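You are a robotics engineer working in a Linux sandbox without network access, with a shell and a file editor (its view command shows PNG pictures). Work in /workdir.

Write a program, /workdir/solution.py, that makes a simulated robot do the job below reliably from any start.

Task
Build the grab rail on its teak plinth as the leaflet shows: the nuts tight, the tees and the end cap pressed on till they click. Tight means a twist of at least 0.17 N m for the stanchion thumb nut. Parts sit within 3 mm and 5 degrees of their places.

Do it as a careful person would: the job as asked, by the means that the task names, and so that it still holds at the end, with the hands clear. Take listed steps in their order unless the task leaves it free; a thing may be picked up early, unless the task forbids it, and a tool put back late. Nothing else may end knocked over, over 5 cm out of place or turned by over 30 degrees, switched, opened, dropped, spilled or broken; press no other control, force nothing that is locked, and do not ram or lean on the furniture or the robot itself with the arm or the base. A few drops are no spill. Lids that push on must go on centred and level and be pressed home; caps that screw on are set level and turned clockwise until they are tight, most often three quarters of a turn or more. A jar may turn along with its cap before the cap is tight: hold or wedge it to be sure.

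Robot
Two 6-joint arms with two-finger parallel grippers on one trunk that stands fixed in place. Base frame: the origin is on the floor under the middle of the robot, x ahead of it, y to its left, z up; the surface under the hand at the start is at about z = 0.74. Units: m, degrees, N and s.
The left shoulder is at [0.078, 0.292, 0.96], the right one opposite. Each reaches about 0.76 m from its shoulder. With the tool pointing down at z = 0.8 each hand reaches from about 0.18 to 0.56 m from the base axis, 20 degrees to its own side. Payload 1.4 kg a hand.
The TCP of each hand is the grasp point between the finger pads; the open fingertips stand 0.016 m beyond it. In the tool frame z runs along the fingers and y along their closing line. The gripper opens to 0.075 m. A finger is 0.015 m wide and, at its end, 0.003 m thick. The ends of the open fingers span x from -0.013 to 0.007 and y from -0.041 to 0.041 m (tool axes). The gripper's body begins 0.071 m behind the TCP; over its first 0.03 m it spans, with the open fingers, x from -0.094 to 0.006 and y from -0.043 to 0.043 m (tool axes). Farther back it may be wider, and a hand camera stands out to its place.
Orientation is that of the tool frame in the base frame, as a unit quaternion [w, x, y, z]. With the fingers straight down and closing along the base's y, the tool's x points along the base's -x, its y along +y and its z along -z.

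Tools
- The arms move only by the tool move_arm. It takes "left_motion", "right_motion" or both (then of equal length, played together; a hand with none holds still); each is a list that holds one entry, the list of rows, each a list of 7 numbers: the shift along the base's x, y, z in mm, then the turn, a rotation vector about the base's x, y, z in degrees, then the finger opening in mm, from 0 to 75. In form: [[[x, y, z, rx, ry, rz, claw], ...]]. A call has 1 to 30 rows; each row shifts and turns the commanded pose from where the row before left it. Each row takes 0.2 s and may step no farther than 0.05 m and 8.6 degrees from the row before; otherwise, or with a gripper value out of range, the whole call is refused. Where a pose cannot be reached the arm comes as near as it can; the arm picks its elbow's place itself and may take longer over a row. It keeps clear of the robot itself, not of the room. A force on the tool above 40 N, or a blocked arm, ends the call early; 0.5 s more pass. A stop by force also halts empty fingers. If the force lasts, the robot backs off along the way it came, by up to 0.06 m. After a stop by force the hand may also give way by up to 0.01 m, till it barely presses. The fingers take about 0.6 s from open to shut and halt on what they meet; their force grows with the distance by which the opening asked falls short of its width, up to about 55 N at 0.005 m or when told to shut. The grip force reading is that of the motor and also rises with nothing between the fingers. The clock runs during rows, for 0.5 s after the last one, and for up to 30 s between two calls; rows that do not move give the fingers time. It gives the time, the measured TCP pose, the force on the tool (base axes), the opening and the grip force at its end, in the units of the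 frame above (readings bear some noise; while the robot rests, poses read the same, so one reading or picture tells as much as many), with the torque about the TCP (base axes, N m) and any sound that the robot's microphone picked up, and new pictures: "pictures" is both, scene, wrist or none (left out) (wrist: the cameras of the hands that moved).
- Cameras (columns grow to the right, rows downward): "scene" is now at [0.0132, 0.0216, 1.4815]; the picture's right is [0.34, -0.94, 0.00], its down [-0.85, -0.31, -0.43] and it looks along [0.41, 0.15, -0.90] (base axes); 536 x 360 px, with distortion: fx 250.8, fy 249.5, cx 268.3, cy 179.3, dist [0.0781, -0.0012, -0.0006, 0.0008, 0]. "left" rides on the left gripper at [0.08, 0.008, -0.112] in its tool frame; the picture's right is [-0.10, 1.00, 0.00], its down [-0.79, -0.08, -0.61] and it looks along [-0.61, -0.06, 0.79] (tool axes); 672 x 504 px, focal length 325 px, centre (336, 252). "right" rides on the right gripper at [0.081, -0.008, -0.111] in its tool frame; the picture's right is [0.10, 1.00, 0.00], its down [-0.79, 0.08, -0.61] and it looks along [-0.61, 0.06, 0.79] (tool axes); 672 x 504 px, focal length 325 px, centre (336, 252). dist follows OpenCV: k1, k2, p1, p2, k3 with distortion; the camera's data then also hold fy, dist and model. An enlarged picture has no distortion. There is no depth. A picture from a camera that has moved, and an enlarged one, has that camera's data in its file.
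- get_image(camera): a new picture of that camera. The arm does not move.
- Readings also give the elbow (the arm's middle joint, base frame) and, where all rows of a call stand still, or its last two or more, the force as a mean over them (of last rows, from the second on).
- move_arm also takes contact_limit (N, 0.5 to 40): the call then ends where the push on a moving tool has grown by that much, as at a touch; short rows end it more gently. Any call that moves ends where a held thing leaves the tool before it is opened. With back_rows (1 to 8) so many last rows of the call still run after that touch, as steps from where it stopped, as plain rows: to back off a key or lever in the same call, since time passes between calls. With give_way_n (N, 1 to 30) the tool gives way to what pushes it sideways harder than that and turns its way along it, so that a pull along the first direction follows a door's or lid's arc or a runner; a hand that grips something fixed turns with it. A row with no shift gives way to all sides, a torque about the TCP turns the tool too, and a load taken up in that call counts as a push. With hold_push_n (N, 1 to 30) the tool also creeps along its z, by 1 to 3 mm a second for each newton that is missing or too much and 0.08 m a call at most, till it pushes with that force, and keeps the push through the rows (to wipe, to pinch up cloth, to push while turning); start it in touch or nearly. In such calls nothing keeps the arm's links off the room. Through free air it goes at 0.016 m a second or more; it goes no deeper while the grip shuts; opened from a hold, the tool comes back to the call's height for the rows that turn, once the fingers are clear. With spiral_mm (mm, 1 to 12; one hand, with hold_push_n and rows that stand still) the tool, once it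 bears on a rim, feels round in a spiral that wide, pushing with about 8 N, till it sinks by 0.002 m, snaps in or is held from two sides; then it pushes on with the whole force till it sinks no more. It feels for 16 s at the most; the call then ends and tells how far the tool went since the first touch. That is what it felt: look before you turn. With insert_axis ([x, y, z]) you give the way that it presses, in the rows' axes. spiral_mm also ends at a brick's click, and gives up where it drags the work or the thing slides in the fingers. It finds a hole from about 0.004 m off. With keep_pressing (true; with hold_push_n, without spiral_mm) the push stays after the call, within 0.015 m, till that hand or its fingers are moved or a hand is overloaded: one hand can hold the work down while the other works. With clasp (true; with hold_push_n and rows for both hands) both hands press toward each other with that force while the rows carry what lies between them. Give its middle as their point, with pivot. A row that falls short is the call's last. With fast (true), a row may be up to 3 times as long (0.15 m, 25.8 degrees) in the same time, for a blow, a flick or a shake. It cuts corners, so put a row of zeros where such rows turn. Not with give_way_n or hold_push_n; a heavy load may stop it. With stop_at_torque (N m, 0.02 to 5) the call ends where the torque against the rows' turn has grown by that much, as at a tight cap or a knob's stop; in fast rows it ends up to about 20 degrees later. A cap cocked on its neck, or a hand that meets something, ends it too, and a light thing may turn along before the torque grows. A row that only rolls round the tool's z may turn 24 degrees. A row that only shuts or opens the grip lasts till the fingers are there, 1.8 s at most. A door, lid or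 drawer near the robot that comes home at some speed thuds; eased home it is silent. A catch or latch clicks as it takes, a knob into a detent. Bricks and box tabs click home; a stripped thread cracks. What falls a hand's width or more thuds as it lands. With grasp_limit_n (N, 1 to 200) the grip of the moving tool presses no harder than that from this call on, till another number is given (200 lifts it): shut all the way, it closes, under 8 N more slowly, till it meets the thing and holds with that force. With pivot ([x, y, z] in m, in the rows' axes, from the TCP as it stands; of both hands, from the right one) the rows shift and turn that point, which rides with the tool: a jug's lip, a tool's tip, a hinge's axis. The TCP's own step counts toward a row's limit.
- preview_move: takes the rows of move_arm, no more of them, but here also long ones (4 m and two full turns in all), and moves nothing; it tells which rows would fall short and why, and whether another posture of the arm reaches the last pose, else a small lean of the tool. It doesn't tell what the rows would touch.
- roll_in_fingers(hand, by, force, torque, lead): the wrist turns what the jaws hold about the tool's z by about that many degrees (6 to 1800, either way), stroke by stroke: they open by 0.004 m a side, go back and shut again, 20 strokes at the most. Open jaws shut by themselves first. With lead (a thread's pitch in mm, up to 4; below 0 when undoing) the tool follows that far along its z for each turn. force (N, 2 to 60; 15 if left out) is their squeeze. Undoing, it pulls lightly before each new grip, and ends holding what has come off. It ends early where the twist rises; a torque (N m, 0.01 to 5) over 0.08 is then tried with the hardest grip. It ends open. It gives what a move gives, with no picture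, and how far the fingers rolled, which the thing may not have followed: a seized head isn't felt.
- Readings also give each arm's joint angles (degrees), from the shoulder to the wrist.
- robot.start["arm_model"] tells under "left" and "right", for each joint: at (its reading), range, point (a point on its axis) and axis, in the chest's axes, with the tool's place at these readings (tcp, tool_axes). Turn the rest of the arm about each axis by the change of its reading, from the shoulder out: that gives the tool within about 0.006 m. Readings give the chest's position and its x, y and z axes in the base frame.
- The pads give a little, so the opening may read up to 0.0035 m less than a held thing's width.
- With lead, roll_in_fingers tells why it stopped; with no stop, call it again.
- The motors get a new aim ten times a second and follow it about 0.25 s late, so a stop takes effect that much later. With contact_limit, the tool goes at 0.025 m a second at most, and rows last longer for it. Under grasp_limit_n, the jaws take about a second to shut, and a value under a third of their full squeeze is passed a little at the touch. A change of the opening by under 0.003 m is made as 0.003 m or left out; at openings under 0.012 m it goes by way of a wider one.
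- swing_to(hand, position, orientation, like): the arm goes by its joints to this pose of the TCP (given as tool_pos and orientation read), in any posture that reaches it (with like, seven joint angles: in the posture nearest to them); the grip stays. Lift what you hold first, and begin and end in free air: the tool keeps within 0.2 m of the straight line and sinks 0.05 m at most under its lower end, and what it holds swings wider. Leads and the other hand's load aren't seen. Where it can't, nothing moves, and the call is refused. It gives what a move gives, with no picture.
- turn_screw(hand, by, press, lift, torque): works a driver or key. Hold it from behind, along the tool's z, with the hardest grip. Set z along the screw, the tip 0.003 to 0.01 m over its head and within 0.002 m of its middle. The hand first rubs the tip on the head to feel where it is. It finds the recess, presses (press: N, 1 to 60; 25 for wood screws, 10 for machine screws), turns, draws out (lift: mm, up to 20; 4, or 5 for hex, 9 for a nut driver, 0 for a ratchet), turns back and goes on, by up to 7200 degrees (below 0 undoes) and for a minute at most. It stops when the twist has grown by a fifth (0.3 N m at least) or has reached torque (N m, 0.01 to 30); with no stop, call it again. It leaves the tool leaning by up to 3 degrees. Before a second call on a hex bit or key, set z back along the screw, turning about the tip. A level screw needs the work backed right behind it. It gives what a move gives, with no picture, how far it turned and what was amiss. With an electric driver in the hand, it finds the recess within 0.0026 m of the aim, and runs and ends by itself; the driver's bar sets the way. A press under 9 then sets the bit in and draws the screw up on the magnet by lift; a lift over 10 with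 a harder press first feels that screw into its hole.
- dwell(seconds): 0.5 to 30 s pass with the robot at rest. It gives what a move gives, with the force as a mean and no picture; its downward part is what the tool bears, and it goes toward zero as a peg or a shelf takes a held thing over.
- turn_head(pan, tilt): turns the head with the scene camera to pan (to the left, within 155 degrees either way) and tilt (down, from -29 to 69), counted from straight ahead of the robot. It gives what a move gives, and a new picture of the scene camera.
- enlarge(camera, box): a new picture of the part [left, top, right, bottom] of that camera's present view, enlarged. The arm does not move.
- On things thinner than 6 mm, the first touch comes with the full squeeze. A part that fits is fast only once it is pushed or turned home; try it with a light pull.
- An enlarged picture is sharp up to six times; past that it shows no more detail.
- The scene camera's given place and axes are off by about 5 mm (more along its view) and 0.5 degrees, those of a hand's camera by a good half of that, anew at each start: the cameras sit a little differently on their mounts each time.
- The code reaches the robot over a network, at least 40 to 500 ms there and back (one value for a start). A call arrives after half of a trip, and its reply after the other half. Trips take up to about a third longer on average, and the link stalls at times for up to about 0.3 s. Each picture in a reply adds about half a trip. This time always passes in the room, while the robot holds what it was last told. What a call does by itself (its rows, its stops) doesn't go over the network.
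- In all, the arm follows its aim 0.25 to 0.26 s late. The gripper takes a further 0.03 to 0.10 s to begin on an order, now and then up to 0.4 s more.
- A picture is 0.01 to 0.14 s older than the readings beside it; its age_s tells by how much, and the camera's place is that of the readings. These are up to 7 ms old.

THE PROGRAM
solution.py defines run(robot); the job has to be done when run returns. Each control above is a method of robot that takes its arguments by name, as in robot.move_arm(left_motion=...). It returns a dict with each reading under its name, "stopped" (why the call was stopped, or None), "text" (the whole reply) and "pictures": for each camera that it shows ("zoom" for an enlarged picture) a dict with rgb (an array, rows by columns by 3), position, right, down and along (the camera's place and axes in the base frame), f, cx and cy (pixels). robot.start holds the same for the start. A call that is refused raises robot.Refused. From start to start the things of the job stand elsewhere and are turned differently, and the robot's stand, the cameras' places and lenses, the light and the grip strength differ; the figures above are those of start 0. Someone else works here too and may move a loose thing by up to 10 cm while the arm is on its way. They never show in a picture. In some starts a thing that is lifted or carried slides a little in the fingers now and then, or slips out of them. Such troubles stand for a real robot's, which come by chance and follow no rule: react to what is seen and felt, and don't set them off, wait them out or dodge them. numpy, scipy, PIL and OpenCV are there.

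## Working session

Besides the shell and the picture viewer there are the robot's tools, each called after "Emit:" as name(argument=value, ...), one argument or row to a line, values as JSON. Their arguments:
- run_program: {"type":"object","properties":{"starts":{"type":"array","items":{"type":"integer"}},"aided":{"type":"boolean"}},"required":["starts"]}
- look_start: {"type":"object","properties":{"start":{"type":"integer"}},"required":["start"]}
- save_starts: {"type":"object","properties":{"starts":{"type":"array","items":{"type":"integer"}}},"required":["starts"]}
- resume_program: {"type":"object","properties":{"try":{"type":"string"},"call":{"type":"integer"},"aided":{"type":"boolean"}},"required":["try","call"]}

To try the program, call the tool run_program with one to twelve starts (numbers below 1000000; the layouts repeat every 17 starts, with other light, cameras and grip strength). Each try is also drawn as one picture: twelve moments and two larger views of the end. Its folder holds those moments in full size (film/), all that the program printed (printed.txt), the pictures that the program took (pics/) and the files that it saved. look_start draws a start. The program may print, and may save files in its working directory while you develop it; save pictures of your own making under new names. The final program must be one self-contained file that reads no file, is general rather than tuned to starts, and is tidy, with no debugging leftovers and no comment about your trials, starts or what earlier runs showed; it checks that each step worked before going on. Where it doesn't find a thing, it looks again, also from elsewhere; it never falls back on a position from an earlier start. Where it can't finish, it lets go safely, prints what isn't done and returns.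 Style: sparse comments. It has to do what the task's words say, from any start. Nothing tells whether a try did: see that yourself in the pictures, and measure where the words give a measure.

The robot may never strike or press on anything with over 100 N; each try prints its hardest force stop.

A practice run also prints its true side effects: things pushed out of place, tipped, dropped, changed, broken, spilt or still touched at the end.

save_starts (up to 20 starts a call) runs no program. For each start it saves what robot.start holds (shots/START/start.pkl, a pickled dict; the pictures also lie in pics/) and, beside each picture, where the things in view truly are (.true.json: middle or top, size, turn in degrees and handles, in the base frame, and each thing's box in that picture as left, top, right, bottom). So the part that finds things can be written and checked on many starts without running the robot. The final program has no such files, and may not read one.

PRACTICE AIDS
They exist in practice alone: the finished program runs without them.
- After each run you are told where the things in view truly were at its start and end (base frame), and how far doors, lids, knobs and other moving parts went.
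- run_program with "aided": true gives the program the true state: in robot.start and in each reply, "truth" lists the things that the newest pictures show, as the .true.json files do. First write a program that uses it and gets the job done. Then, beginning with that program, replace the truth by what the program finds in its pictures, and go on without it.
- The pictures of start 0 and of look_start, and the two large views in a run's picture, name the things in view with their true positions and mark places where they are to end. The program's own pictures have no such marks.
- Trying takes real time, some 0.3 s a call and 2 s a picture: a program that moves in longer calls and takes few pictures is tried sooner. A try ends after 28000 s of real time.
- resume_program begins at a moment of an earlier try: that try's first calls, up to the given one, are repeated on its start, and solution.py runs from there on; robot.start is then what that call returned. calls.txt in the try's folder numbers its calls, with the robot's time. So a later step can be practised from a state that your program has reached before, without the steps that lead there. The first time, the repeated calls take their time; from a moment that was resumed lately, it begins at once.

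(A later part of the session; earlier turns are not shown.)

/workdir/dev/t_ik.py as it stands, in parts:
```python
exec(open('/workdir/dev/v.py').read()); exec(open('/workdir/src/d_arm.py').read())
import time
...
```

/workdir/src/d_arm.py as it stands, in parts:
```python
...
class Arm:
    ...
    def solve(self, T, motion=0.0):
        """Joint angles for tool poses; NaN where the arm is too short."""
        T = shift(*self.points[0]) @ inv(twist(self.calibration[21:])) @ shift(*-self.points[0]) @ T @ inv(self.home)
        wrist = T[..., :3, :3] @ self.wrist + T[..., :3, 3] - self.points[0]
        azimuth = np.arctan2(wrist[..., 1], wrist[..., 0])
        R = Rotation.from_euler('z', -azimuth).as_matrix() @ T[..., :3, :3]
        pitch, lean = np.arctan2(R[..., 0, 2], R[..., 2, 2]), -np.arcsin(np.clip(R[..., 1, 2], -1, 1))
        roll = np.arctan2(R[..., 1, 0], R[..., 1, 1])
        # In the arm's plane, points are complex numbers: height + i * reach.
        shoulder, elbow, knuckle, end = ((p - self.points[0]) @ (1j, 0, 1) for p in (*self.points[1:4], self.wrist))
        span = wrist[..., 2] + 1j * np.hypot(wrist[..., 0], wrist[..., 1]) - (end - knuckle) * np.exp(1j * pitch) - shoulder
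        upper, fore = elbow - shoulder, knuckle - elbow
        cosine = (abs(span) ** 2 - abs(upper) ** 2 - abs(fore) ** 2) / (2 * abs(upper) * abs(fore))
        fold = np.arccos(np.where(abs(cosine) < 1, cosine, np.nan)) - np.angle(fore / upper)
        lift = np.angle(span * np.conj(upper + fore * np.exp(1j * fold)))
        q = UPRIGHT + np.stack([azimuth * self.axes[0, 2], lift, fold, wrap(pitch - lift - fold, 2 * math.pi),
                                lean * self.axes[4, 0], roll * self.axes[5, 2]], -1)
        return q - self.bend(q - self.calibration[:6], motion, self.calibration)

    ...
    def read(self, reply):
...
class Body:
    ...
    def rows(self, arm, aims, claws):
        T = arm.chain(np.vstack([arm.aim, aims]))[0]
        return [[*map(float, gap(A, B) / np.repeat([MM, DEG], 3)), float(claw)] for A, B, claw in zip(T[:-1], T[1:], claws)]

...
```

```bash
cd /workdir; cat src/e_world.py src/f_sight.py
```

```text
# ---------------------------------------------------------------- the things and the room

class Kind:
    """A sort of thing: the ways it can lie, and where fingers may pinch it.

    rests: (pose on a level top, period of its turn there). pinches: (point, axis, width, place between the fingers);
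    the fingers close along that axis or, on a round thing, across it."""

    def __init__(self, name, shape, rests, pinches=(), round_=False, squeeze=200):
        self.name, self.shape, self.rests, self.pinches, self.round, self.squeeze = name, shape, rests, pinches, round_, squeeze


def lying(height, axis, degrees):
    return shift(z=height * MM) @ turn(axis, degrees)


FLAT = np.eye(4)
KINDS = {kind.name: kind for kind in [
    Kind('plinth', PLINTH, [(FLAT, 180)]),
    Kind('rest', REST, [(FLAT, 180)]),
    Kind('leaflet', LEAFLET, [(FLAT, 180)]),
    Kind('pad', PAD, [(FLAT, 180)], [((x, 0, 4), EY, 42, (0, 13)) for x in (0, -14, 14, -28, 28)]),
    Kind('stanchion', STANCHION, [(FLAT, 180)], [((0, 0, 48), EZ, 22, (-2, 2))], True),
    Kind('nut', NUT, [(FLAT, 0)], [((0, 0, 8.5), EZ, 24.6, (-1, 10.5))], True),
    Kind('tee', TEE, [(lying(15, EY, 90), 360), (lying(35, EY, 0), 180)], [((0, 0, 0), EY, 40, (-3, 3))]),
    Kind('cap', CAP, [(FLAT, 0)], [((0, 0, 9), EZ, 29, (-1, 10))], True, 40),
    Kind('grip', GRIP, [(lying(16, EY, 0), 180)], [((0, y, 0), EY, 32, (-2, 5)) for y in (-25, -12, 0, 12, 25)], True, 20),
    Kind('tube', TUBE, [(lying(12.5, EX, 0.7), 360)], [((0, y, 0), EY, 22, (-2, 7)) for y in (-120, -105, -90, -75, -60, -45)], True),
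]}


class Thing:
    """A thing on the table, in a hand (grip: its pose in the tool frame) or on the plinth (seat: its pose there)."""

    def __init__(self, name, T):
        self.name, self.kind, self.shape = name, KINDS[name], KINDS[name].shape
        self.pose, self.grip, self.seat = T, None, None

    @property
    def middle(self):
        return apply(self.pose, self.shape.middle)


class Grasp:
    """A tool pose in a thing's frame."""

    def __init__(self, tool, width, cost):
        self.tool, self.width, self.cost = tool, width, cost
        self.opening = min(75, width + 15)


def pointing(closing, pitch=0.0):
    """Tool orientation with the fingers closing along a level line; pitch leans the hand toward its camera's side."""
    return turn(EZ, heading(closing) - 90) @ turn(EY, 180 - pitch)


def grasps(kind, T, pitches=range(-40, 56, 5)):
    """The ways to pinch a thing that lies at T with the fingers closing level."""
    floor = apply(T, kind.shape.points)[:, 2].min()
    found = []
    for rank, (point, axis, width, (x, z)) in enumerate(kind.pinches):
        axis = T[:3, :3] @ axis
        if kind.round and abs(axis[2]) > 0.95:
            lines = [rot(EZ * a * DEG) @ EY for a in range(0, 360, 10)]
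        elif abs(axis[2]) < 0.3:
            lines = [side * (np.cross(axis, EZ) if kind.round else axis) for side in SIDES]
        else:
            continue
        for line, pitch in itertools.product(lines, pitches):
            tool = shift(*apply(T, np.multiply(point, MM))) @ pointing(line, pitch) @ shift(-x * MM, 0, -z * MM)
            tool[2, 3] += max(0, floor + 1.8 * MM - apply(tool, FINGERTIPS)[:, 2].min())
            found.append(Grasp(inv(T) @ tool, width, (pitch / 25) ** 2 + 0.15 * rank))
    return found


def hand_parts(arm, claw):
    """The shapes of a hand and their poses in its tool frame."""
    return ([(shape, shift(y=side * claw / 2 * MM)) for shape, side in zip(FINGERS, SIDES)]
            + [(PALM, FLAT), (LENS, arm.mount)])


def link_points(points):
    elbow, knuckle = points[..., 2:3, :], points[..., 3:4, :]
    return np.concatenate([elbow + (knuckle - elbow) * np.linspace(0, 1, 5)[:, None],
                           (points[..., 1:2, :] + elbow) / 2, points[..., 4:6, :]], -2)


class World:
    def __init__(self, arms):
        self.arms, self.things, self.clutter = arms, [], []
        self.corner = np.array([0.22, 0.34])

    def all(self, name):
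        return [thing for thing in self.things if thing.name == name]

    @property
    def plinth(self):
        return self.all('plinth')[0]

    def mounted(self):
        return [thing for thing in self.things if thing.seat is not None]

    def settle(self):
        """Moves what is mounted with the plinth, and what is held with its hand."""
        for thing in self.mounted():
            thing.pose = self.plinth.pose @ thing.seat
        for arm in self.arms:
            if arm.load:
                arm.load.pose = arm.tool() @ arm.load.grip

    def obstacles(self, arm, skip=(), alone=False):
        """Shapes, poses and the room to leave round them."""
        self.settle()
        found = [(ROBOT_PLATE, FLAT, 4 * MM), (STAIR, shift(*self.corner, TABLE), 12 * MM)]
        found += [(thing.shape, thing.pose, 10 * MM if thing.name == 'leaflet' else 0.0)
                  for thing in self.things if thing is not arm.load and thing not in skip]
        found += [(shape, FLAT, 3 * MM) for shape in self.clutter]
        for other in self.arms:
            if other is not arm and not alone:
                found += self.arm_shapes(other, other.q, other.claw)
        return found

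    def arm_shapes(self, arm, q, claw):
        tool, points = arm.true_chain(q)
        return ([(shape, tool @ T, 6 * MM) for shape, T in hand_parts(arm, claw)]
                + [(BALL, pose(point), 0.0) for point in link_points(points)])

    def clearance(self, arm, q, claw, obstacles, load=None, most=30 * MM):
        """For rows of joint angles, the least distance from the arm and its load (shape, grip) to anything."""
        tool, points = arm.true_chain(np.atleast_2d(q))
        parts = hand_parts(arm, claw) + ([load] if load else [])
        skin = np.vstack([apply(T, shape.skin) for shape, T in parts])
        links = link_points(points)
        P = np.concatenate([skin @ tool[:, :3, :3].transpose(0, 2, 1) + tool[:, None, :3, 3], links], 1)
        radius = np.concatenate([np.full(len(shape.skin), 3 * MM if shape in (PALM, LENS) else 0) for shape, _ in parts]
                                + [np.full(links.shape[1], 48 * MM)])
        least = np.minimum(P[..., 2] - TABLE - radius, most)
        low, high = P.min(1), P.max(1)
        for shape, T, room in obstacles:
            corners = apply(T, box(*zip(shape.low / MM, shape.high / MM)))
            a, b = corners.min(0) - room - most, corners.max(0) + room + most
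            rows = np.flatnonzero(np.all((high > a - 48 * MM) & (low < b + 48 * MM), 1))
            row, column = np.nonzero(np.all((P[rows] + radius[:, None] > a) & (P[rows] - radius[:, None] < b), -1))
            if len(row):
                row = rows[row]
                near = apply(inv(T), P[row, column])
                distance = np.min([solid.distance(near) for solid in shape.solids], 0) - room - radius[column]
                least[row, column] = np.minimum(least[row, column], distance)
        return least.min(1)

    def route(self, arm, goal, margin=14 * MM):
        """Joint waypoints to the goal that keep clear of everything, as low as that allows."""
        start, obstacles = arm.middle(), self.obstacles(arm)
        load = (arm.load.shape, arm.load.grip) if arm.load else None
        claw = arm.width if arm.load else max(arm.claw, arm.width)
        ends = self.clearance(arm, [start, goal], claw, obstacles, load) - 1.5 * MM

        def raised(q, height):
            q = arm.solve(shift(z=height) @ arm.true_chain(q)[0])
            return np.clip(q, arm.limits[0] + 4 * DEG, arm.limits[1] - 4 * DEG)

        def detours():
            yield []
            for height in np.array([25, 50, 75, 105, 140, 190]) * MM:
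                level = max(arm.true_chain(q)[0][2, 3] for q in (start, goal))
                rise = [level + height - arm.true_chain(q)[0][2, 3] - 25 * MM for q in (start, goal)]
                yield [raised(q, h) for q, h in zip((start, goal), rise) if h > 5 * MM]
            random = np.random.default_rng(0)
            for trial in range(400):
                up = [raised(q, random.uniform(0, 0.1)) for q in (start, goal)]
                via = (up[0] + up[1]) / 2 + (np.array([0, -12, -5, 0, 0, 0]) + random.normal(size=6) * (10 + trial / 10)) * DEG
                yield [q for q in (up[0], via, up[1]) if arm.room(q) > 2]

        for detour in detours():
            waypoints = [start, *detour, goal]
            if np.isnan(waypoints).any():
                continue
            path = np.vstack([start, arm.steps(waypoints, 14, 4)])
            run = np.r_[0, np.cumsum(np.linalg.norm(np.diff(arm.chain(path)[0][:, :3, 3], axis=0), axis=1))]
            need = np.minimum(margin, np.minimum(ends[0] + 0.2 * run, ends[1] + 0.2 * (run[-1] - run)))
            if all((self.clearance(arm, path[k::4], claw, obstacles, load) >= need[k::4]).all() for k in (2, 0, 1, 3) if len(path) > k):
                return waypoints[1:]
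        raise Failed(f'no clear way for the {arm.name} arm')


# ---------------------------------------------------------------- seeing with the hands

def spread(shift_mm, height_mm, tilt_deg, turn_deg):
    return np.array([shift_mm * MM, shift_mm * MM, height_mm * MM, tilt_deg * DEG, tilt_deg * DEG, turn_deg * DEG])


def level_frame(T, shape):
    """A frame in a thing's middle with the base's axes."""
    return pose(apply(T, shape.middle))


def turned(T, shape, degrees):
    middle = level_frame(T, shape)
    return middle @ turn(EZ, degrees) @ inv(middle) @ T


def resting(kind, T):
    """The way of lying that is nearest to a pose, and the period of its turn."""
    return max(kind.rests, key=lambda rest: rest[0][2, :3] @ T[2, :3])


class Calibrator:
    """A Kalman filter over both arms' calibration and the plinth's place, fed with views of the plinth."""

    def __init__(self, arms):
        self.arms, self.views = arms, {arm: 0 for arm in arms}
        self.place = np.zeros(3)
        self.covariance = np.diag(np.r_[CALIBRATION_SPREAD, CALIBRATION_SPREAD, 0, 0, 0] ** 2)

    def forget_place(self, T, shift_mm, turn_deg):
        self.place = np.r_[T[:2, 3], heading(T[:3, 0]) * DEG]
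        self.covariance[-3:], self.covariance[:, -3:] = 0, 0
        self.loosen(shift_mm, turn_deg)

    def loosen(self, shift_mm, turn_deg):
        self.covariance[-3:, -3:] += np.diag(np.array([shift_mm * MM, shift_mm * MM, turn_deg * DEG]) ** 2)

    def update(self, arm, fit):
        size = len(CALIBRATION)
        own = np.r_[np.arange(size) + size * self.arms.index(arm), -3, -2, -1]
        prior = np.r_[self.arms[0].calibration, self.arms[1].calibration, self.place]

        def error(x):
            E = inv(fit.seen) @ inv(arm.camera(x[:size])) @ pose((*x[-3:-1], TABLE), rot(EZ * x[-1]))
            return np.r_[E[:3, 3], rotvec(E[:3, :3])]

        state = prior
        for _ in range(3 if self.views[arm] < 3 else 1):
            e = error(state[own])
            H = np.zeros((6, len(prior)))
            H[:, own] = np.array([(error(state[own] + d) - e) / 1e-5 for d in np.eye(len(own)) * 1e-5]).T
            joints = H[:, own[:6]]
            noise = fit.covariance + joints @ joints.T * (0.08 * DEG) ** 2 + np.diag(spread(0.4, 0.4, 0.12, 0.08) ** 2)
            surprise = -e - H @ (prior - state)
            if self.views[arm] >= 3 and surprise @ np.linalg.solve(H @ self.covariance @ H.T + noise, surprise) > 30:
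                self.loosen(50, 20)
                noise = 4 * noise
            gain = np.linalg.solve(H @ self.covariance @ H.T + noise, H @ self.covariance).T
            state = prior + gain @ surprise
        self.covariance = self.covariance - gain @ H @ self.covariance
        self.arms[0].calibration, self.arms[1].calibration, self.place = state[:size], state[size:-3], state[-3:]
        self.views[arm] += 1


class Sight:
    """Measures things in the hand cameras' pictures."""

    def __init__(self, body, world):
        self.body, self.world, self.calibrator = body, world, Calibrator(body.arms)

    def blockers(self, skip):
        self.world.settle()
        found = [(thing.shape, thing.pose, (-0.5 if thing.name in ('plinth', 'rest') or thing.seat is not None else 1.5) * MM)
                 for thing in self.world.things if thing not in skip]
        for arm in self.body.arms:
            found += [(shape, arm.tool() @ T, 2 * MM) for shape, T in hand_parts(arm, arm.width)[:3]]
        return found + [(ROBOT_PLATE, FLAT, 5 * MM)]

    def slide(self, view, shape, poses, reach, blockers):
        middle = apply(poses[0], shape.middle)
        half = 1.2 * shape.radius + reach + 8 * MM
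        return search(overhead([view], middle - half, middle + half, middle[2]), shape, poses, reach, blockers)

    def plinth(self, arm, view, reach=0.0):
        """Measures the plinth with all that is mounted on it; searches for it first if reach is given."""
        plinth, mounted = self.world.plinth, self.world.mounted()
        blockers, frame = self.blockers([plinth, *mounted]), plinth.pose
        parts = [(PLINTH, FLAT)] + [(thing.shape, thing.seat) for thing in mounted]
        rough = self.calibrator.views[arm] < 3
        if reach:
            turns = np.arange(-2, 2.1) * 2.5 if reach < 0.04 else np.arange(-10, 10.1) * 2.5
            frame = self.slide(view, PLINTH, [frame @ turn(EZ, a) for a in turns], reach, blockers)[0][1]
        fit = Fit(view, frame, parts, spread(15, 10, 3, 4) if rough else spread(6, 2.5, 0.6, 2),
                  (25, 16, 10, 6, 4, 2.5, 1.5, 1) if rough else (8, 4, 2.5, 1.5, 1) if reach else (4, 2, 1), blockers)
        if fit.share < 0.5 or fit.count < 30:
            return False
        self.calibrator.update(arm, fit)
        view.pose = arm.camera()
        plinth.pose = view.pose @ fit.seen
        self.world.settle()
        return True

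    def loose(self, view, thing, reach, turn_deg):
        """Measures a thing that lies about where it is thought to."""
        shape, blockers = thing.shape, self.blockers([thing])
        period = resting(thing.kind, thing.pose)[1]
        step = min(10, 2.5 * MM / shape.radius / DEG)
        count = int(min(turn_deg, period / 2) / step)
        fits = []
        for _, T in self.slide(view, shape, [turned(thing.pose, shape, step * k) for k in range(-count, count + 1)], reach, blockers)[:2]:
            frame = level_frame(T, shape)
            fit = Fit(view, frame, [(shape, inv(frame) @ T)], spread(4, 1.5, 0.4, 6 if period else 1e-3), (3, 2, 1.2, 0.8), blockers)
            fits.append((fit.share, fit.count, fit.pose @ inv(frame) @ T))
        share, count, T = max(fits, key=lambda item: item[0])
        if share < 0.45 or count < 12:
            return False
        thing.pose = T
        return True

    def held(self, arm, view, first=False):
        """Measures how a thing sits in the fingers."""
        thing, tool = arm.load, arm.tool()
        T = tool @ thing.grip
        frame = tool @ shift(z=6 * MM)
        small = thing.shape.radius < 30 * MM
        spreads = np.array([3 * MM, 1.5 * MM, 1.5 * MM, 0.7 * DEG, (1 if small else 2.5) * DEG, (0.5 if small else 2) * DEG])
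        fit = Fit(view, frame, [(thing.shape, inv(frame) @ T)], spreads, (5, 3, 1.5, 0.8) if first else (3, 1.5, 0.8), self.blockers([thing]))
        if fit.share < 0.4 or fit.count < 8:
            return False
        thing.grip = inv(tool) @ fit.pose @ inv(frame) @ T
        self.world.settle()
        return True
```

```bash
cd /workdir; cat src/g_hands.py; cat dev/harness.py dev/p1.py dev/v.py dev/lay.py mont.py
```

```text
# ---------------------------------------------------------------- moving things

PARK = np.array([0, -55, 138, 8, 90, 0]) * DEG


class Move:
    """An arm and a grasp that take a thing to a place."""

    def __init__(self, arm, grasp, place):
        self.arm, self.grasp, self.place = arm, grasp, place


def drawn_back(T, distance):
    return T @ shift(z=-distance)


class Hands(Body):
    def __init__(self, robot):
        super().__init__(robot)
        self.world = World(self.arms)
        self.sight = Sight(self, self.world)

    def other(self, arm):
        return self.right if arm is self.left else self.left

    def travel(self, arm, q):
        if not arm.in_step:
            self.regain_step(arm)
        self.follow(arm, self.world.route(arm, q), rest=1)

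    def park(self, arm):
        if np.abs(arm.q - PARK).max() > 3 * DEG:
            self.travel(arm, PARK)

    def line(self, arm, T, length, start=None):
        start = arm.tool() if start is None else start
        d = gap(start, T)
        count = math.ceil(max(norm(d[:3]) / (length * MM), norm(d[3:]) / (5 * DEG), 1))
        path = arm.solve(np.array([moved(start, d * k / count) for k in range(1, count + 1)]))
        if arm.room(path).min() < 0.5:
            raise Failed(f'the {arm.name} arm cannot reach')
        return path

    def glide(self, arm, T, length=15, rest=0):
        """Moves the tool in a straight line, by at most that many mm a row."""
        aims = arm.lead(self.line(arm, T, length))
        self.play({arm: np.vstack([aims] + [aims[-1]] * rest)})

    def home_in(self, arm, T, within=1.2 * MM, point=(0, 0, 0), tries=3):
        for _ in range(tries):
            if norm(apply(arm.tool(), point) - apply(T, point)) < within and norm(gap(arm.tool(), T)[3:]) < 1 * DEG:
                break
            self.glide(arm, T, 2)

    def set_claw(self, arm, opening, squeeze=200):
        arm.claw = opening
        self.play({arm: arm.aim[None]}, grasp_limit_n=squeeze)

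    def rise(self, arm, height, along=EZ):
        """Lifts the hand, tipping it where the wrist has no more room."""
        q = arm.solve(shift(*(height * along)) @ arm.tool())
        if arm.room(q) > 1:
            self.glide(arm, shift(*(height * along)) @ arm.tool(), 12)
        elif not np.isnan(q).any():
            self.follow(arm, [np.clip(q, arm.limits[0] + 2 * DEG, arm.limits[1] - 2 * DEG)], length=12)
        else:
            self.follow(arm, [arm.middle() - np.array([0, height / 0.6, 0, 0, 0, 0])], length=12)

    def calibrate(self, arm):
        """Looks at the plinth from several sides to learn where the arm truly is."""
        world, side = self.world, 1 if arm is self.left else -1
        self.park(self.other(arm))
        sight = arm.mount[:3, :3] @ np.array([0, -0.38, 1]) / math.hypot(0.38, 1)
        for swing, pitch, lean in ((0, 5, 0), (60, 5, 0), (25, 30, -20), (-60, 5, 0), (-10, 15, 25)):
            target = apply(world.plinth.pose, (0, side * 30 * MM, PLINTH_TOP * MM))
            bearing = heading(target - arm.points[0])
            obstacles, options = world.obstacles(arm), []
            for ease, tip, distance in itertools.product((1, 0.7, 0.4, 0), (0, -12, 12, -24, 24), (0.25, 0.22, 0.28)):
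                R = turn(EZ, bearing + side * swing * ease) @ turn(EX, side * lean * ease) @ pointing(EY, pitch + tip)
                T = shift(*(target - R[:3, :3] @ (arm.mount[:3, 3] + distance * sight))) @ R
                options.append((2 * (1 - ease) + abs(tip) / 20 + abs(distance - 0.25) * 10, arm.solve(T), T[2, 3]))
            for _, q, height in sorted(options, key=lambda item: item[0]):
                if height > TABLE + 0.11 and arm.room(q) > 7 and world.clearance(arm, q, arm.claw, obstacles)[0] > 22 * MM:
                    self.travel(arm, q)
                    self.sight.plinth(arm, self.look(arm), 35 * MM)
                    break
        if self.sight.calibrator.views[arm] < 3:
            raise Failed(f'the {arm.name} hand does not find the plinth')

    def moves(self, thing, start, places, arms, lift=30 * MM, margins=(7, 4, 2.2), pitches=range(-40, 56, 5), accept=None):
        """The best move of a thing from a pose to one of the places (pose, cost), or None."""
        found = grasps(thing.kind, start, pitches)
        if not found or not places:
            return None
        tools, costs = np.array([grasp.tool for grasp in found]), np.array([grasp.cost for grasp in found])
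        ends = np.array([T for T, _ in places])[:, None] @ tools
        up, options, poses = shift(z=4 * MM), [], {}
        for arm in arms:
            taking = arm.solve(np.stack([up @ start @ tools, drawn_back(start @ tools, 45 * MM), shift(z=22 * MM) @ start @ tools], -3))
            usable = np.flatnonzero(arm.room(taking).min(-1) > 2)
            if len(usable):
                T = ends[:, usable]
                giving = arm.solve(np.stack([up @ T, drawn_back(T, 30 * MM), shift(z=lift) @ T], -3))
                room = arm.room(giving).min(-1)
                cost = (costs[usable] + np.array([c for _, c in places])[:, None] + (10 / np.maximum(room, 1)) ** 1.5
                        + (8 / arm.room(taking[usable]).min(-1)) ** 1.5 + (giving[..., 0, 5] / 3) ** 2 + (taking[usable, 0, 5] / 3) ** 2)
                options += [(cost[p, g], arm, usable[g], p, taking[usable[g]], giving[p, g]) for p, g in zip(*np.nonzero(room > 4))]
                poses[arm] = self.world.obstacles(arm, [thing], alone=True)
        options.sort(key=lambda option: option[0])
        known, accepted = {}, {}

        def clearance(arm, q, opening):
            key = arm, np.round(q[0] / (0.7 * DEG)).tobytes()
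            if key not in known:
                known[key] = self.world.clearance(arm, q, opening, poses[arm], most=8 * MM).min()
            return known[key]

        for margin in margins:
            for _, arm, g, p, taking, giving in options:
                grasp = found[g]
                if min(clearance(arm, taking, grasp.opening), 5.7 * MM if margin > 5 else 1) + (1.5 * MM if margin > 5 else 0) < margin * MM:
                    continue
                if clearance(arm, giving, grasp.width + 8) < min(margin, 4) * MM:
                    continue
                if accept and p not in accepted:
                    accepted[p] = accept(places[p][0])
                if accepted.get(p, True):
                    return Move(arm, grasp, places[p][0])
        return None

    def approach(self, arm, thing, grasp):
        """Brings the open hand over a thing and measures it; False if it is not where it was thought to be."""
        self.park(self.other(arm))
        obstacles = self.world.obstacles(arm)
        T = thing.pose @ grasp.tool
        arm.claw = max(grasp.opening, 50)
        over = apply(thing.pose, thing.shape.points)[:, 2].max() - apply(T, FINGERTIPS)[:, 2].min()
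        views = [arm.solve(drawn_back(T, over + distance * MM)) for distance in (65, 50, 35, 25)]
        views = [q for q in views if arm.room(q) > 2]
        if not views:
            raise Failed(f'no place from which to look at the {thing.name}')
        self.travel(arm, views[int(np.argmax(self.world.clearance(arm, views, arm.claw, obstacles, most=20 * MM)))])
        before = thing.pose
        if not self.sight.loose(self.look(arm), thing, 22 * MM, 20):
            raise Missing(f'the {thing.name} is not where it was')
        change = gap(before @ grasp.tool, thing.pose @ grasp.tool)
        return norm(change[:3]) < 6 * MM and norm(change[3:]) < 6 * DEG

    def pick(self, arm, thing, grasp):
        """Pinches a thing that the hand has approached, and lifts it a little."""
        arm.claw = grasp.opening
        T = thing.pose @ grasp.tool
        over = apply(thing.pose, thing.shape.points)[:, 2].max() - apply(T, FINGERTIPS)[:, 2].min() + 7 * MM
        over /= -T[2, 2]
        self.glide(arm, drawn_back(T, over), rest=1)
        for _ in range(3):
            if not self.sight.loose(self.look(arm), thing, 6 * MM, 5):
                raise Missing(f'the {thing.name} is not where it was')
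            T = thing.pose @ grasp.tool
            if norm(gap(arm.tool(), drawn_back(T, over))[:3]) < 3 * MM:
                break
            self.glide(arm, drawn_back(T, over), 4)
        self.glide(arm, T, 5)
        self.home_in(arm, T)
        if norm(gap(arm.tool(), T)[:3]) > 3.5 * MM:
            raise Failed(f'the fingers do not get round the {thing.name}')
        self.set_claw(arm, 0, thing.kind.squeeze)
        if abs(arm.width + 1 - grasp.width) > 4:
            raise Missing(f'the fingers did not close on the {thing.name}')
        grip = inv(arm.tool()) @ thing.pose
        pinch = inv(grasp.tool)
        grip[1, 3] = pinch[1, 3]
        arm.load, thing.grip, thing.seat = thing, grip, None
        self.rise(arm, 22 * MM)
        if not self.holds(arm) or not self.sight.held(arm, self.look(arm), first=True):
            raise Missing(f'the {thing.name} is not in the fingers as it should be')

    def holds(self, arm):
        return arm.load is not None and arm.width > arm.load.kind.pinches[0][2] - 6

    def release(self, arm, extra=9):
        thing, tool = arm.load, arm.tool()
        thing.pose, arm.load = tool @ thing.grip, None
        self.set_claw(arm, min(75, arm.width + extra + 1))

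    def measure(self, arm):
        """Sees the plinth and the thing in the hand in one picture."""
        view = self.look(arm)
        if not (self.sight.plinth(arm, view) or self.sight.plinth(arm, view, 25 * MM)):
            raise Missing('the plinth is not where it was')
        if arm.load and not (self.holds(arm) and (self.sight.held(arm, view) or self.sight.held(arm, view, first=True))):
            raise Missing(f'the {arm.load.name} is not in the fingers as it should be')
        return view

    def tool_for(self, arm, seat, offset=(0, 0, 0)):
        """The tool pose that puts its load at a seat on the plinth, shifted by an offset in mm."""
        return self.world.plinth.pose @ shift(*np.multiply(offset, MM)) @ seat @ inv(arm.load.grip)

    def line_up(self, arm, seat, way, gaps, points, within=0.8 * MM):
        """Brings the held thing down to the last of the gaps, with its points in line with their places."""
        for distance in gaps:
            self.glide(arm, self.tool_for(arm, seat, way * distance), 4, rest=1)
            self.measure(arm)
        for attempt in range(6):
            T = inv(self.world.plinth.pose) @ arm.load.pose
            error = apply(T, points) - apply(seat, points)
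            miss = np.linalg.norm(error - np.outer(error @ way, way), axis=1).max()
            note('line_up', attempt, error.ravel() / MM, gap(T, seat)[3:] / DEG)
            if miss < within + 0.1 * MM * attempt:
                break
            self.glide(arm, self.tool_for(arm, seat, way * gaps[-1]), 0.8)
            self.measure(arm)

    def height_over(self, arm, seat, way=EZ):
        self.world.settle()
        return ((inv(self.world.plinth.pose) @ arm.load.pose)[:3, 3] - seat[:3, 3]) @ way / MM
# dev only: loaded after the sources; truth-based survey, notes, fit pictures, checkpoints
import pickle,os,time,json
from PIL import Image
np.set_printoptions(precision=1,suppress=True,linewidth=200)
NAMES={'teak plinth':'plinth','stanchion pad':'pad','rail stanchion':'stanchion','stanchion thumb nut':'nut','tee fitting':'tee','rail end cap':'cap','leather grip':'grip','grab rail tube':'tube','tube rest':'rest','grab rail leaflet':'leaflet'}
def truth_pose(t):
    n=NAMES[t['name']]; c=np.array(t['centre']); sh=KINDS[n].shape
    if n in('tube','grip'): R=turn(EZ,t['yaw']+180)
    elif n=='tee' and t['tilt']>45: R=turn(EZ,t['yaw']+90)@turn(EY,-90)
    else: R=turn(EZ,wrap(t['yaw']+90,180))
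    return pose(c-R[:3,:3]@sh.middle,R[:3,:3])
class Spy:
    def __init__(s,r): s.r=r; s.start=r.start; s.Refused=r.Refused; s.n=0; s.t=0; s.truth=[]; s.texts=[]
    def __getattr__(s,k):
        f=getattr(s.r,k)
        def g(**a):
            r=f(**a); s.n+=1; s.t=r.get('time',s.t); s.truth=r.get('truth',s.truth); s.last=r
            extra=[l for l in r['text'].split('\n') if l and not l.startswith(('time','left','right','chest','head','picture'))]
            if extra and k not in('get_image','enlarge'): note('REPLY',k,' | '.join(extra)[:300])
            return r
        return g
SPY=None; LOG=open('notes.txt','w')
def note(*a): print(f'[{SPY.n} {SPY.t:.0f}s]',*a,file=LOG,flush=True)
_Fit=Fit; os.makedirs('fits',exist_ok=True); _last=[None,None,0]
class Fit(_Fit):
    def __init__(s,view,frame,parts,spread,reaches,blockers=()):
        super().__init__(view,frame,parts,spread,reaches,blockers)
        if _last[0] is not view: _last[0]=view; _last[1]=view.rgb.astype(np.uint8).copy(); _last[2]=SPY.n
        uv=view.project(apply(s.seen,s.points)); e=s.errors(s.x)
        for p,ee,ww in zip(uv,e,s.weight):
            cv2.circle(_last[1],tuple((p*16).astype(int)),16,(0,255,0) if ww>.3 and abs(ee)<2*s.scale else (255,0,255),-1,cv2.LINE_AA,4)
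        Image.fromarray(_last[1]).save(f'fits/{_last[2]:04d}.jpg',quality=88)
        name=[k.name for k in KINDS.values() if k.shape is parts[0][0]]
        note('   fit',*name,'share %.2f n %.0f'%(s.share,s.count),s.x[:3]/MM,s.x[3:]/DEG)
def truth_survey(h):
    r=h.robot.turn_head(pan=5,tilt=58); T={}
    for t in h.robot.start.get('truth',[])+r['truth']: T[t['name'],tuple(np.round(t['centre'],2))]=t
    h.world.things=[Thing(NAMES[t['name']],truth_pose(t)) for t in T.values() if t['name'] in NAMES]
    for t in T.values():
        if t['name'].startswith(('teal','blue')):
            c=np.array(t['centre'])[:2]-(.085*t['name'].startswith('blue'),0); h.world.corner=c-(.07,-.813)
            h.world.clutter=[Shape([Solid(box((c[0]/MM-35,c[0]/MM+205),(c[1]/MM-88,c[1]/MM+88),(740,778)))])]
    if not h.world.all('rest'): h.world.things.append(Thing('rest',h.world.all('grip')[0].pose@shift(-.029,0,-.029)))
    if not h.world.all('leaflet'): h.world.things.append(Thing('leaflet',h.world.all('rest')[0].pose@shift(.2,.04,0)))
    note('things',[t.name for t in h.world.things],h.world.corner*1e3)
    h.sight.calibrator.forget_place(h.world.plinth.pose,8,1)
def checkpoint(h,name):
    robot,h.robot=h.robot,None
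    import copyreg
    ids={id(v):k for k,v in globals().items() if isinstance(v,(Shape,type))}; ids.update({id(v):'KINDS:'+k for k,v in KINDS.items()})
    class P(pickle.Pickler):
        def persistent_id(s,o): return ids.get(id(o))
    P(open(f'ck_{name}.pkl','wb')).dump((SPY.n,h)); h.robot=robot; note('CHECKPOINT',name,SPY.n)
def restore(path,robot):
    class U(pickle.Unpickler):
        def persistent_load(s,k): return KINDS[k[6:]] if k.startswith('KINDS:') else globals()[k]
    n,h=U(open(path,'rb')).load(); h.robot=robot; robot.n=n; return h
import glob
for _f in sorted(glob.glob('/workdir/src/*.py'))+['/workdir/dev/harness.py']: exec(compile(open(_f).read(),_f,'exec'))
def seat_over(h,thing,seat,drop,points):
    places=[(h.world.plinth.pose@seat@turn(EZ,a),0) for a in ((0,180) if thing.name!='nut' else range(0,360,10))]
    for _ in range(3):
        t=time.time(); m=h.moves(thing,thing.pose,places,h.arms,lift=(drop+20)*MM); note('plan',thing.name,m.arm.name,m.grasp.cost,time.time()-t)
        if h.approach(m.arm,thing,m.grasp): break
    a=m.arm; h.pick(a,thing,m.grasp); note('held',gap(inv(m.grasp.tool),thing.grip)/np.repeat([MM,DEG],3),a.width)
    seat=seat@turn(EZ,round(heading((inv(seat)@inv(h.world.plinth.pose)@m.place)[:3,0])/10)*10)
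    h.travel(a,a.solve(h.tool_for(a,seat,(0,0,drop+20)))); h.measure(a)
    h.line_up(a,seat,EZ,(drop+9,drop+3),points)
    return a,seat
def run(robot):
    global SPY
    SPY=robot=Spy(robot); h=Hands(robot)
    for a in h.arms: h.follow(a,[PARK]); h.regain_step(a)
    truth_survey(h)
    for a in h.arms:
        h.calibrate(a); note(a.calibration[:15]/DEG,a.calibration[15:18]/MM)
    for name,z in(('pad',23),('stanchion',31)):
        for side in SIDES:
            seat=shift(0,side*.1,z*MM); thing=max([t for t in h.world.all(name) if t.seat is None],key=lambda t:side*t.pose[1,3])
            a,seat=seat_over(h,thing,seat,46-z,np.array([[.05,0,0],[-.05,0,0]]))
            h.glide(a,h.tool_for(a,seat,(0,0,-2)),3); print(name,side,'height',h.height_over(a,seat),a.force)
            h.release(a); thing.seat=seat; h.rise(a,45*MM,-a.tool()[:3,2]); h.measure(a)
    checkpoint(h,'nuts'); print(robot.n)
import sys,pickle,json,glob,time
for _f in sorted(glob.glob('/workdir/src/*.py')): exec(compile(open(_f).read(),_f,'exec'))
from PIL import Image
np.set_printoptions(precision=2,suppress=True,linewidth=220)
def draw(fit,s=1,im=None):
    v=fit.view
    if im is None: im=cv2.resize(v.rgb.astype(np.uint8),None,fx=s,fy=s,interpolation=cv2.INTER_CUBIC)
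    uv=v.project(apply(fit.seen,fit.points)); e=fit.errors(fit.x)
    for p,nn,ee,ww in zip(uv,fit.normals,e,fit.weight):
        a=(p+.5)*s-.5; ok=ww>.3 and abs(ee)<2*fit.scale
        cv2.circle(im,tuple((a*16).astype(int)),16,(0,255,0) if ok else (255,0,255),-1,cv2.LINE_AA,4)
    return im
def sheet(ims,cols,out='/workdir/pics/m.png',scale=1):
    h=max(i.shape[0] for i in ims);w=max(i.shape[1] for i in ims);rows=(len(ims)+cols-1)//cols
    W=np.zeros((h*rows,w*cols,3),np.uint8)
    for i,im in enumerate(ims): W[i//cols*h:i//cols*h+im.shape[0],i%cols*w:i%cols*w+im.shape[1]]=im
    if scale!=1: W=cv2.resize(W,None,fx=scale,fy=scale,interpolation=cv2.INTER_AREA)
    Image.fromarray(W).save(out)
def plot(series,w=300,h=220,lines=True,title=''):
    im=np.full((h,w,3),255,np.uint8); S=[(np.arange(len(s)),np.asarray(s)) if not isinstance(s,tuple) else s for s in series]
    X=np.concatenate([s[0] for s in S]);Y=np.concatenate([s[1] for s in S]);x0,x1,y0,y1=X.min(),X.max()+1e-9,Y.min(),Y.max()+1e-9
    f=lambda x,y:(int(35+(x-x0)/(x1-x0)*(w-42)),int(h-15-(y-y0)/(y1-y0)*(h-25)))
    for y in np.linspace(y0,y1,5): cv2.line(im,f(x0,y),f(x1,y),(225,)*3);cv2.putText(im,'%.2f'%y,(0,f(x0,y)[1]+3),0,.33,(0,0,0))
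    for x in np.linspace(x0,x1,4): cv2.putText(im,'%.2f'%x,(min(f(x,y0)[0]-10,w-32),h-3),0,.33,(0,0,0))
    for (xs,ys),c in zip(S,[(0,0,0),(0,0,255),(255,0,0),(0,160,0),(200,0,200),(200,140,0)]):
        P=[f(x,y) for x,y in zip(xs,ys)]
        for p in P: cv2.circle(im,p,2,c,-1)
        if lines: cv2.polylines(im,[np.array(P)],False,c)
    cv2.putText(im,title,(40,12),0,.4,(0,0,0)); return im
import json,glob,numpy as np
def things(s):
    out={}
    for f in glob.glob(f'/workdir/shots/{s}/pics/*.true.json'):
        for t in json.load(open(f))['things']: out[(t['name'],tuple(t['centre']))]=t
    return list(out.values())
if __name__=='__main__':
  for s in range(17):
    T=things(s); o=f'{s:2d} '
    for n,k in (('teak plinth','P'),('stanchion pad','pad'),('rail stanchion','st'),('stanchion thumb nut','n'),('tee fitting','tee'),('rail end cap','cap'),('grab rail tube','tube'),('leather grip','gr')):
        o+=k+':'+' '.join(f"({t['centre'][0]*1000:.0f},{t['centre'][1]*1000:.0f}"+(f",{t['yaw']:.0f})" if k in('P','pad','st','tee','tube') else ')') for t in sorted(T,key=lambda t:-t['centre'][1]) if t['name']==n)+' '
    print(o)
import sys,glob
from PIL import Image, ImageDraw
def mont(fs,out,cols=2,scale=1.0):
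    ims=[Image.open(f).convert('RGB') for f in fs]
    w=max(i.width for i in ims);h=max(i.height for i in ims)
    rows=(len(ims)+cols-1)//cols
    W=Image.new('RGB',(w*cols,h*rows))
    for i,im in enumerate(ims):
        W.paste(im,((i%cols)*w,(i//cols)*h))
        ImageDraw.Draw(W).text(((i%cols)*w+3,(i//cols)*h+3),fs[i].split('/')[-1],fill=(255,0,0))
    if scale!=1: W=W.resize((int(W.width*scale),int(W.height*scale)),Image.LANCZOS)
    W.save(out)
if __name__=='__main__':
    mont(sys.argv[4:],sys.argv[1],int(sys.argv[2]),float(sys.argv[3]))
```

```bash
cd /workdir; cat runs/015_start1/notes.txt | head -80; ls runs/015_start1 runs/015_start1/fits; cat dev/p_survey.py; python3 dev/lay.py 2>&1 | head -60
```

```text
[5 11s] things ['plinth', 'pad', 'stanchion', 'pad', 'stanchion', 'grip', 'tube', 'tee', 'tee', 'nut', 'nut', 'nut', 'nut', 'cap', 'rest', 'leaflet'] [220. 395.]
[7 15s]    fit plinth share 0.91 n 135 [-1.2  0.   2.4] [-1.5 -1.   0.8]
[9 19s]    fit plinth share 0.92 n 157 [-0.2 -1.6  0.5] [ 0.2 -0.4  0.7]
[11 22s]    fit plinth share 0.75 n 150 [ 1.3 -0.5 -0.8] [ 0.2  0.4 -0. ]
[13 26s]    fit plinth share 0.91 n 118 [-0.3 -0.1  0.1] [ 0.5  0.2 -0.5]
[15 30s]    fit plinth share 0.76 n 101 [ 0.2  0.2 -0.4] [-0.2 -0.   0.3]
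[15 30s] [-0.9 -0.7  1.   1.3 -0.1  0.6  0.   0.1  0.1  0.1  0.1  0.1  0.1  0.   0.3] [-1.4 -0.8 -0. ]
[18 39s]    fit plinth share 0.84 n 135 [ 0.6 -0.7  4.1] [3.4 0.6 1.5]
[20 42s]    fit plinth share 0.91 n 173 [-0.9  0.7  0.8] [-0.3  0.4 -0.6]
[22 46s]    fit plinth share 0.69 n 131 [-1.1  0.3  2.1] [0.6 0.4 0.5]
[24 50s]    fit plinth share 0.86 n 108 [-0.6 -0.2 -0.4] [ 0.3 -0.1  0.4]
[26 54s]    fit plinth share 0.80 n 104 [ 0.5  0.5 -0.9] [-0.1  0.1 -0.1]
[26 54s] [ 0.8 -0.  -0.3  2.3  3.4  1.9  0.2  0.1  0.1  0.1  0.   0.   0.   0.   0.3] [ 0.2 -2.5  5.1]
runs/015_start1:
calls.txt
film
film.png
fits
notes.txt
pics
printed.txt
solution.py

runs/015_start1/fits:
0007.jpg
0009.jpg
0011.jpg
0013.jpg
0015.jpg
0018.jpg
0020.jpg
0022.jpg
0024.jpg
0026.jpg
import pickle
for f in ('a_math','b_shapes','c_vision','d_arm'): exec(open(f'/workdir/src/{f}.py').read())
np.set_printoptions(precision=2,suppress=True,linewidth=200)
PARK=np.array([3,-55,138,8,90,0])*DEG
def ori(yaw=0,pitch=0,side=0): return turn(EZ,yaw)@turn(EX,side)@turn(EY,-pitch)@turn(EY,180)
def run(robot):
    b=Body(robot); log=[]
    for a in b.arms:
        q=a.q.copy(); w=[]
        if q[0]<-10*DEG:
            w=[q+np.array([0,-18,0,-25,0,0])*DEG, np.r_[q[0],np.array([-35,80,0,90,0])*DEG], np.array([3,-35,80,0,90,0])*DEG]
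        b.follow(a,w+[PARK*(1 if a.name=='left' else [-1,1,1,1,1,1])]); b.regain_step(a)
    a=b.right
    if robot.start['left_tool_pos'][2]<1.2:
      r=robot.turn_head(pan=-20,tilt=50); c=r['pictures']['scene']; eye=np.array(c['position'])
      for roll,claw in((90,30),(0,30),(0,75)):
        p=np.array([.33,-.12,1.16]); v=(eye-p)/norm(eye-p); z=np.array([.5,.8,0]); z-=v*(z@v); z/=norm(z)
        T=pose(p,np.c_[-v,np.cross(z,-v),z])@turn(EZ,roll)
        q=a.solve(T)
        if a.room(q)<2: T=T@turn(EZ,180); q=a.solve(T)
        print(q/DEG); a.claw=claw; b.follow(a,[q],rest=3)
        d=(apply(a.tool(),[-.02,0,-.05])-eye); u=c['cx']+c['f']*(d@c['right'])/(d@c['along']);w=c['cy']+c['f']*(d@c['down'])/(d@c['along'])
        log.append((a.tool(),robot.enlarge(camera='scene',box=[int(u-90),int(w-60),int(u+90),int(w+60)])))
      b.follow(a,[PARK*[-1,1,1,1,1,1]])
    else:
      a=b.left
      def test(a,T0,d,n):
        qs=np.array([a.solve(shift(*(np.array(d)*k))@T0) for k in range(n)]); qs=qs[a.room(qs)>0]
        t=robot.preview_move(**{a.name+'_motion':[b.rows(a,qs,[30]*len(qs))]})['text']; print(len(qs),t[:330].replace('\n',' '))
      b.follow(a,[a.solve(shift(.33,.1,.88)@ori())])
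      for z,o in((.805,ori(0)),(.805,ori(90)),(.77,ori(0)),(.855,ori(0))): test(a,shift(.30,.1,z)@o,(-.005,0,0),30)
      b.follow(a,[a.solve(shift(.33,.3,.88)@ori())])
      b.follow(b.right,[b.right.solve(shift(.33,-.02,.86)@ori(90))])
      test(a,shift(.33,.30,.86)@ori(-90),(0,-.005,0),30)
    pickle.dump((robot.start,log),open('log.pkl','wb'))
 0 P:(344,137,-93) pad:(316,318,-91) (305,-68,-83) st:(326,389,-98) (320,-181,-92) n:(369,476) (510,339) (447,-77) (423,-134) tee:(457,417,96) (520,-40,25) cap:(501,-187) tube:(478,151,174) gr:(535,136) 
 1 P:(355,25,-90) pad:(345,222,-91) (324,-204,-103) st:(341,292,-84) (338,-282,-93) n:(445,344) (653,214) (548,-124) (565,-311) tee:(570,338,41) (445,-162,-105) cap:(442,-264) tube:(475,27,176) gr:(532,15) 
 2 P:(254,108,-84) pad:(236,355,94) (228,-99,-79) st:(284,441,-65) (295,-171,-86) n:(421,395) (450,341) (419,-63) (504,-123) tee:(400,464,129) (461,-212,-176) cap:(333,-82) tube:(385,115,-179) gr:(443,108) 
 3 P:(331,89,-96) pad:(335,288,-86) (351,-129,-90) st:(407,361,83) (311,-215,86) n:(515,288) (454,288) (488,-105) (465,-162) tee:(551,231,-167) cap:(554,-75) tube:(472,70,-179) gr:(531,62) 
 4 P:(239,114,-100) pad:(245,312,-84) (240,-85,-93) st:(273,411,-117) (211,-161,-78) n:(397,345) (452,284) (471,-64) (436,-181) tee:(527,395,-28) (365,-103,-113) cap:(486,-157) tube:(398,153,178) gr:(456,143) 
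 5 P:(416,147,-92) pad:(372,343,-85) (394,-58,-96) st:(418,409,-92) (362,-162,-108) n:(600,457) (609,-67) (584,-238) tee:(535,419,106) (504,-145,104) cap:(621,-1) tube:(536,205,-177) gr:(595,199) 
 6 P:(287,66,-84) pad:(280,275,-90) (305,-129,-92) st:(297,379,-148) (266,-196,-84) n:(478,359) (479,296) (460,-160) (545,-257) tee:(401,329,171) (474,-68,102) cap:(496,-233) tube:(423,127,176) gr:(481,115) 
 7 P:(429,27,-97) pad:(453,221,-91) (528,-174,-98) st:(410,319,124) (438,-248,-89) n:(646,255) (596,245) (759,-186) (458,-302) tee:(531,332,-27) (584,-270,-152) cap:(654,-191) tube:(564,37,179) gr:(622,28) 
 8 P:(319,79,-90) pad:(328,295,-71) (274,-116,-94) st:(446,351,-7) (277,-188,-96) n:(531,299) (509,221) (468,-172) (456,-225) tee:(365,404,2) (382,-117,-25) cap:(404,-222) tube:(433,83,-180) gr:(491,75) 
 9 P:(258,73,-91) pad:(235,267,-79) (282,-112,-84) st:(206,356,-106) (216,-185,-99) n:(538,361) (439,263) (552,-173) (434,-187) tee:(356,292,107) (329,-199,80) cap:(445,-80) tube:(383,83,-180) gr:(441,75) 
10 P:(394,134,-91) pad:(392,329,-88) (425,-58,-103) st:(369,390,-92) (377,-137,-95) n:(399,448) (501,381) (586,-173) (424,-196) tee:(644,377,-53) (526,-175,11) cap:(597,-99) tube:(541,150,-178) gr:(599,144) 
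11 P:(217,118,-87) pad:(224,321,-95) (208,-88,-91) st:(231,411,-93) (225,-175,71) n:(482,410) (442,314) (443,-139) (334,-142) tee:(410,430,44) (392,-48,-93) cap:(447,-25) tube:(358,163,-172) gr:(416,163) 
12 P:(381,47,-89) pad:(392,231,-89) (371,-190,-103) st:(406,345,93) (399,-283,-95) n:(358,284) (657,214) (610,-88) (582,-220) tee:(541,269,-113) (511,-206,-67) cap:(623,-168) tube:(514,79,174) gr:(571,64) 
13 P:(236,94,-90) pad:(230,275,-90) (216,-140,-87) st:(237,364,55) (260,-207,-96) n:(362,340) (489,292) (477,-48) (473,-155) tee:(401,415,-49) (345,-135,-128) cap:(526,-185) tube:(362,155,-171) gr:(420,156) 
14 P:(353,140,-89) pad:(336,335,-96) (364,-69,-86) st:(465,403,-176) (316,-180,-86) n:(306,406) (565,274) (573,-41) (461,-137) tee:(551,406,129) (471,-195,90) cap:(511,-34) tube:(487,145,179) gr:(545,136) 
15 P:(410,135,94) pad:(422,320,-92) (368,-63,-102) st:(471,407,-109) (350,-143,-90) n:(360,471) (617,-115) (468,-186) tee:(682,329,32) (487,-101,-60) cap:(563,-51) tube:(541,141,178) gr:(599,131) 
16 P:(323,-28,-87) pad:(371,158,-89) (320,-232,-90) st:(335,242,119) (310,-314,-65) n:(505,-209) (624,-325) tee:(445,294,-80) (443,-321,-171) cap:(420,-209) tube:(462,-26,172) gr:(518,-42) 
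```

```bash
cd /workdir; python3 - <<'E'
p='src/d_arm.py'; s=open(p).read()
s=s.replace("""        R = Rotation.from_euler('z', -azimuth).as_matrix() @ T[..., :3, :3]
""","""        rows = (T[..., 0, :3] + 1j * T[..., 1, :3]) * np.exp(-1j * azimuth)[..., None]
        R = np.stack([rows.real, rows.imag, T[..., 2, :3]], -2)
""")
open(p,'w').write(s)
E
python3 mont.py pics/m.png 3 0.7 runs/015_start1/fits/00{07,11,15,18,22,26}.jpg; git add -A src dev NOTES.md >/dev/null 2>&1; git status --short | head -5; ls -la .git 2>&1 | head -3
```

```text
ls: cannot access '.git': No such file or directorybash: git: command not found
```

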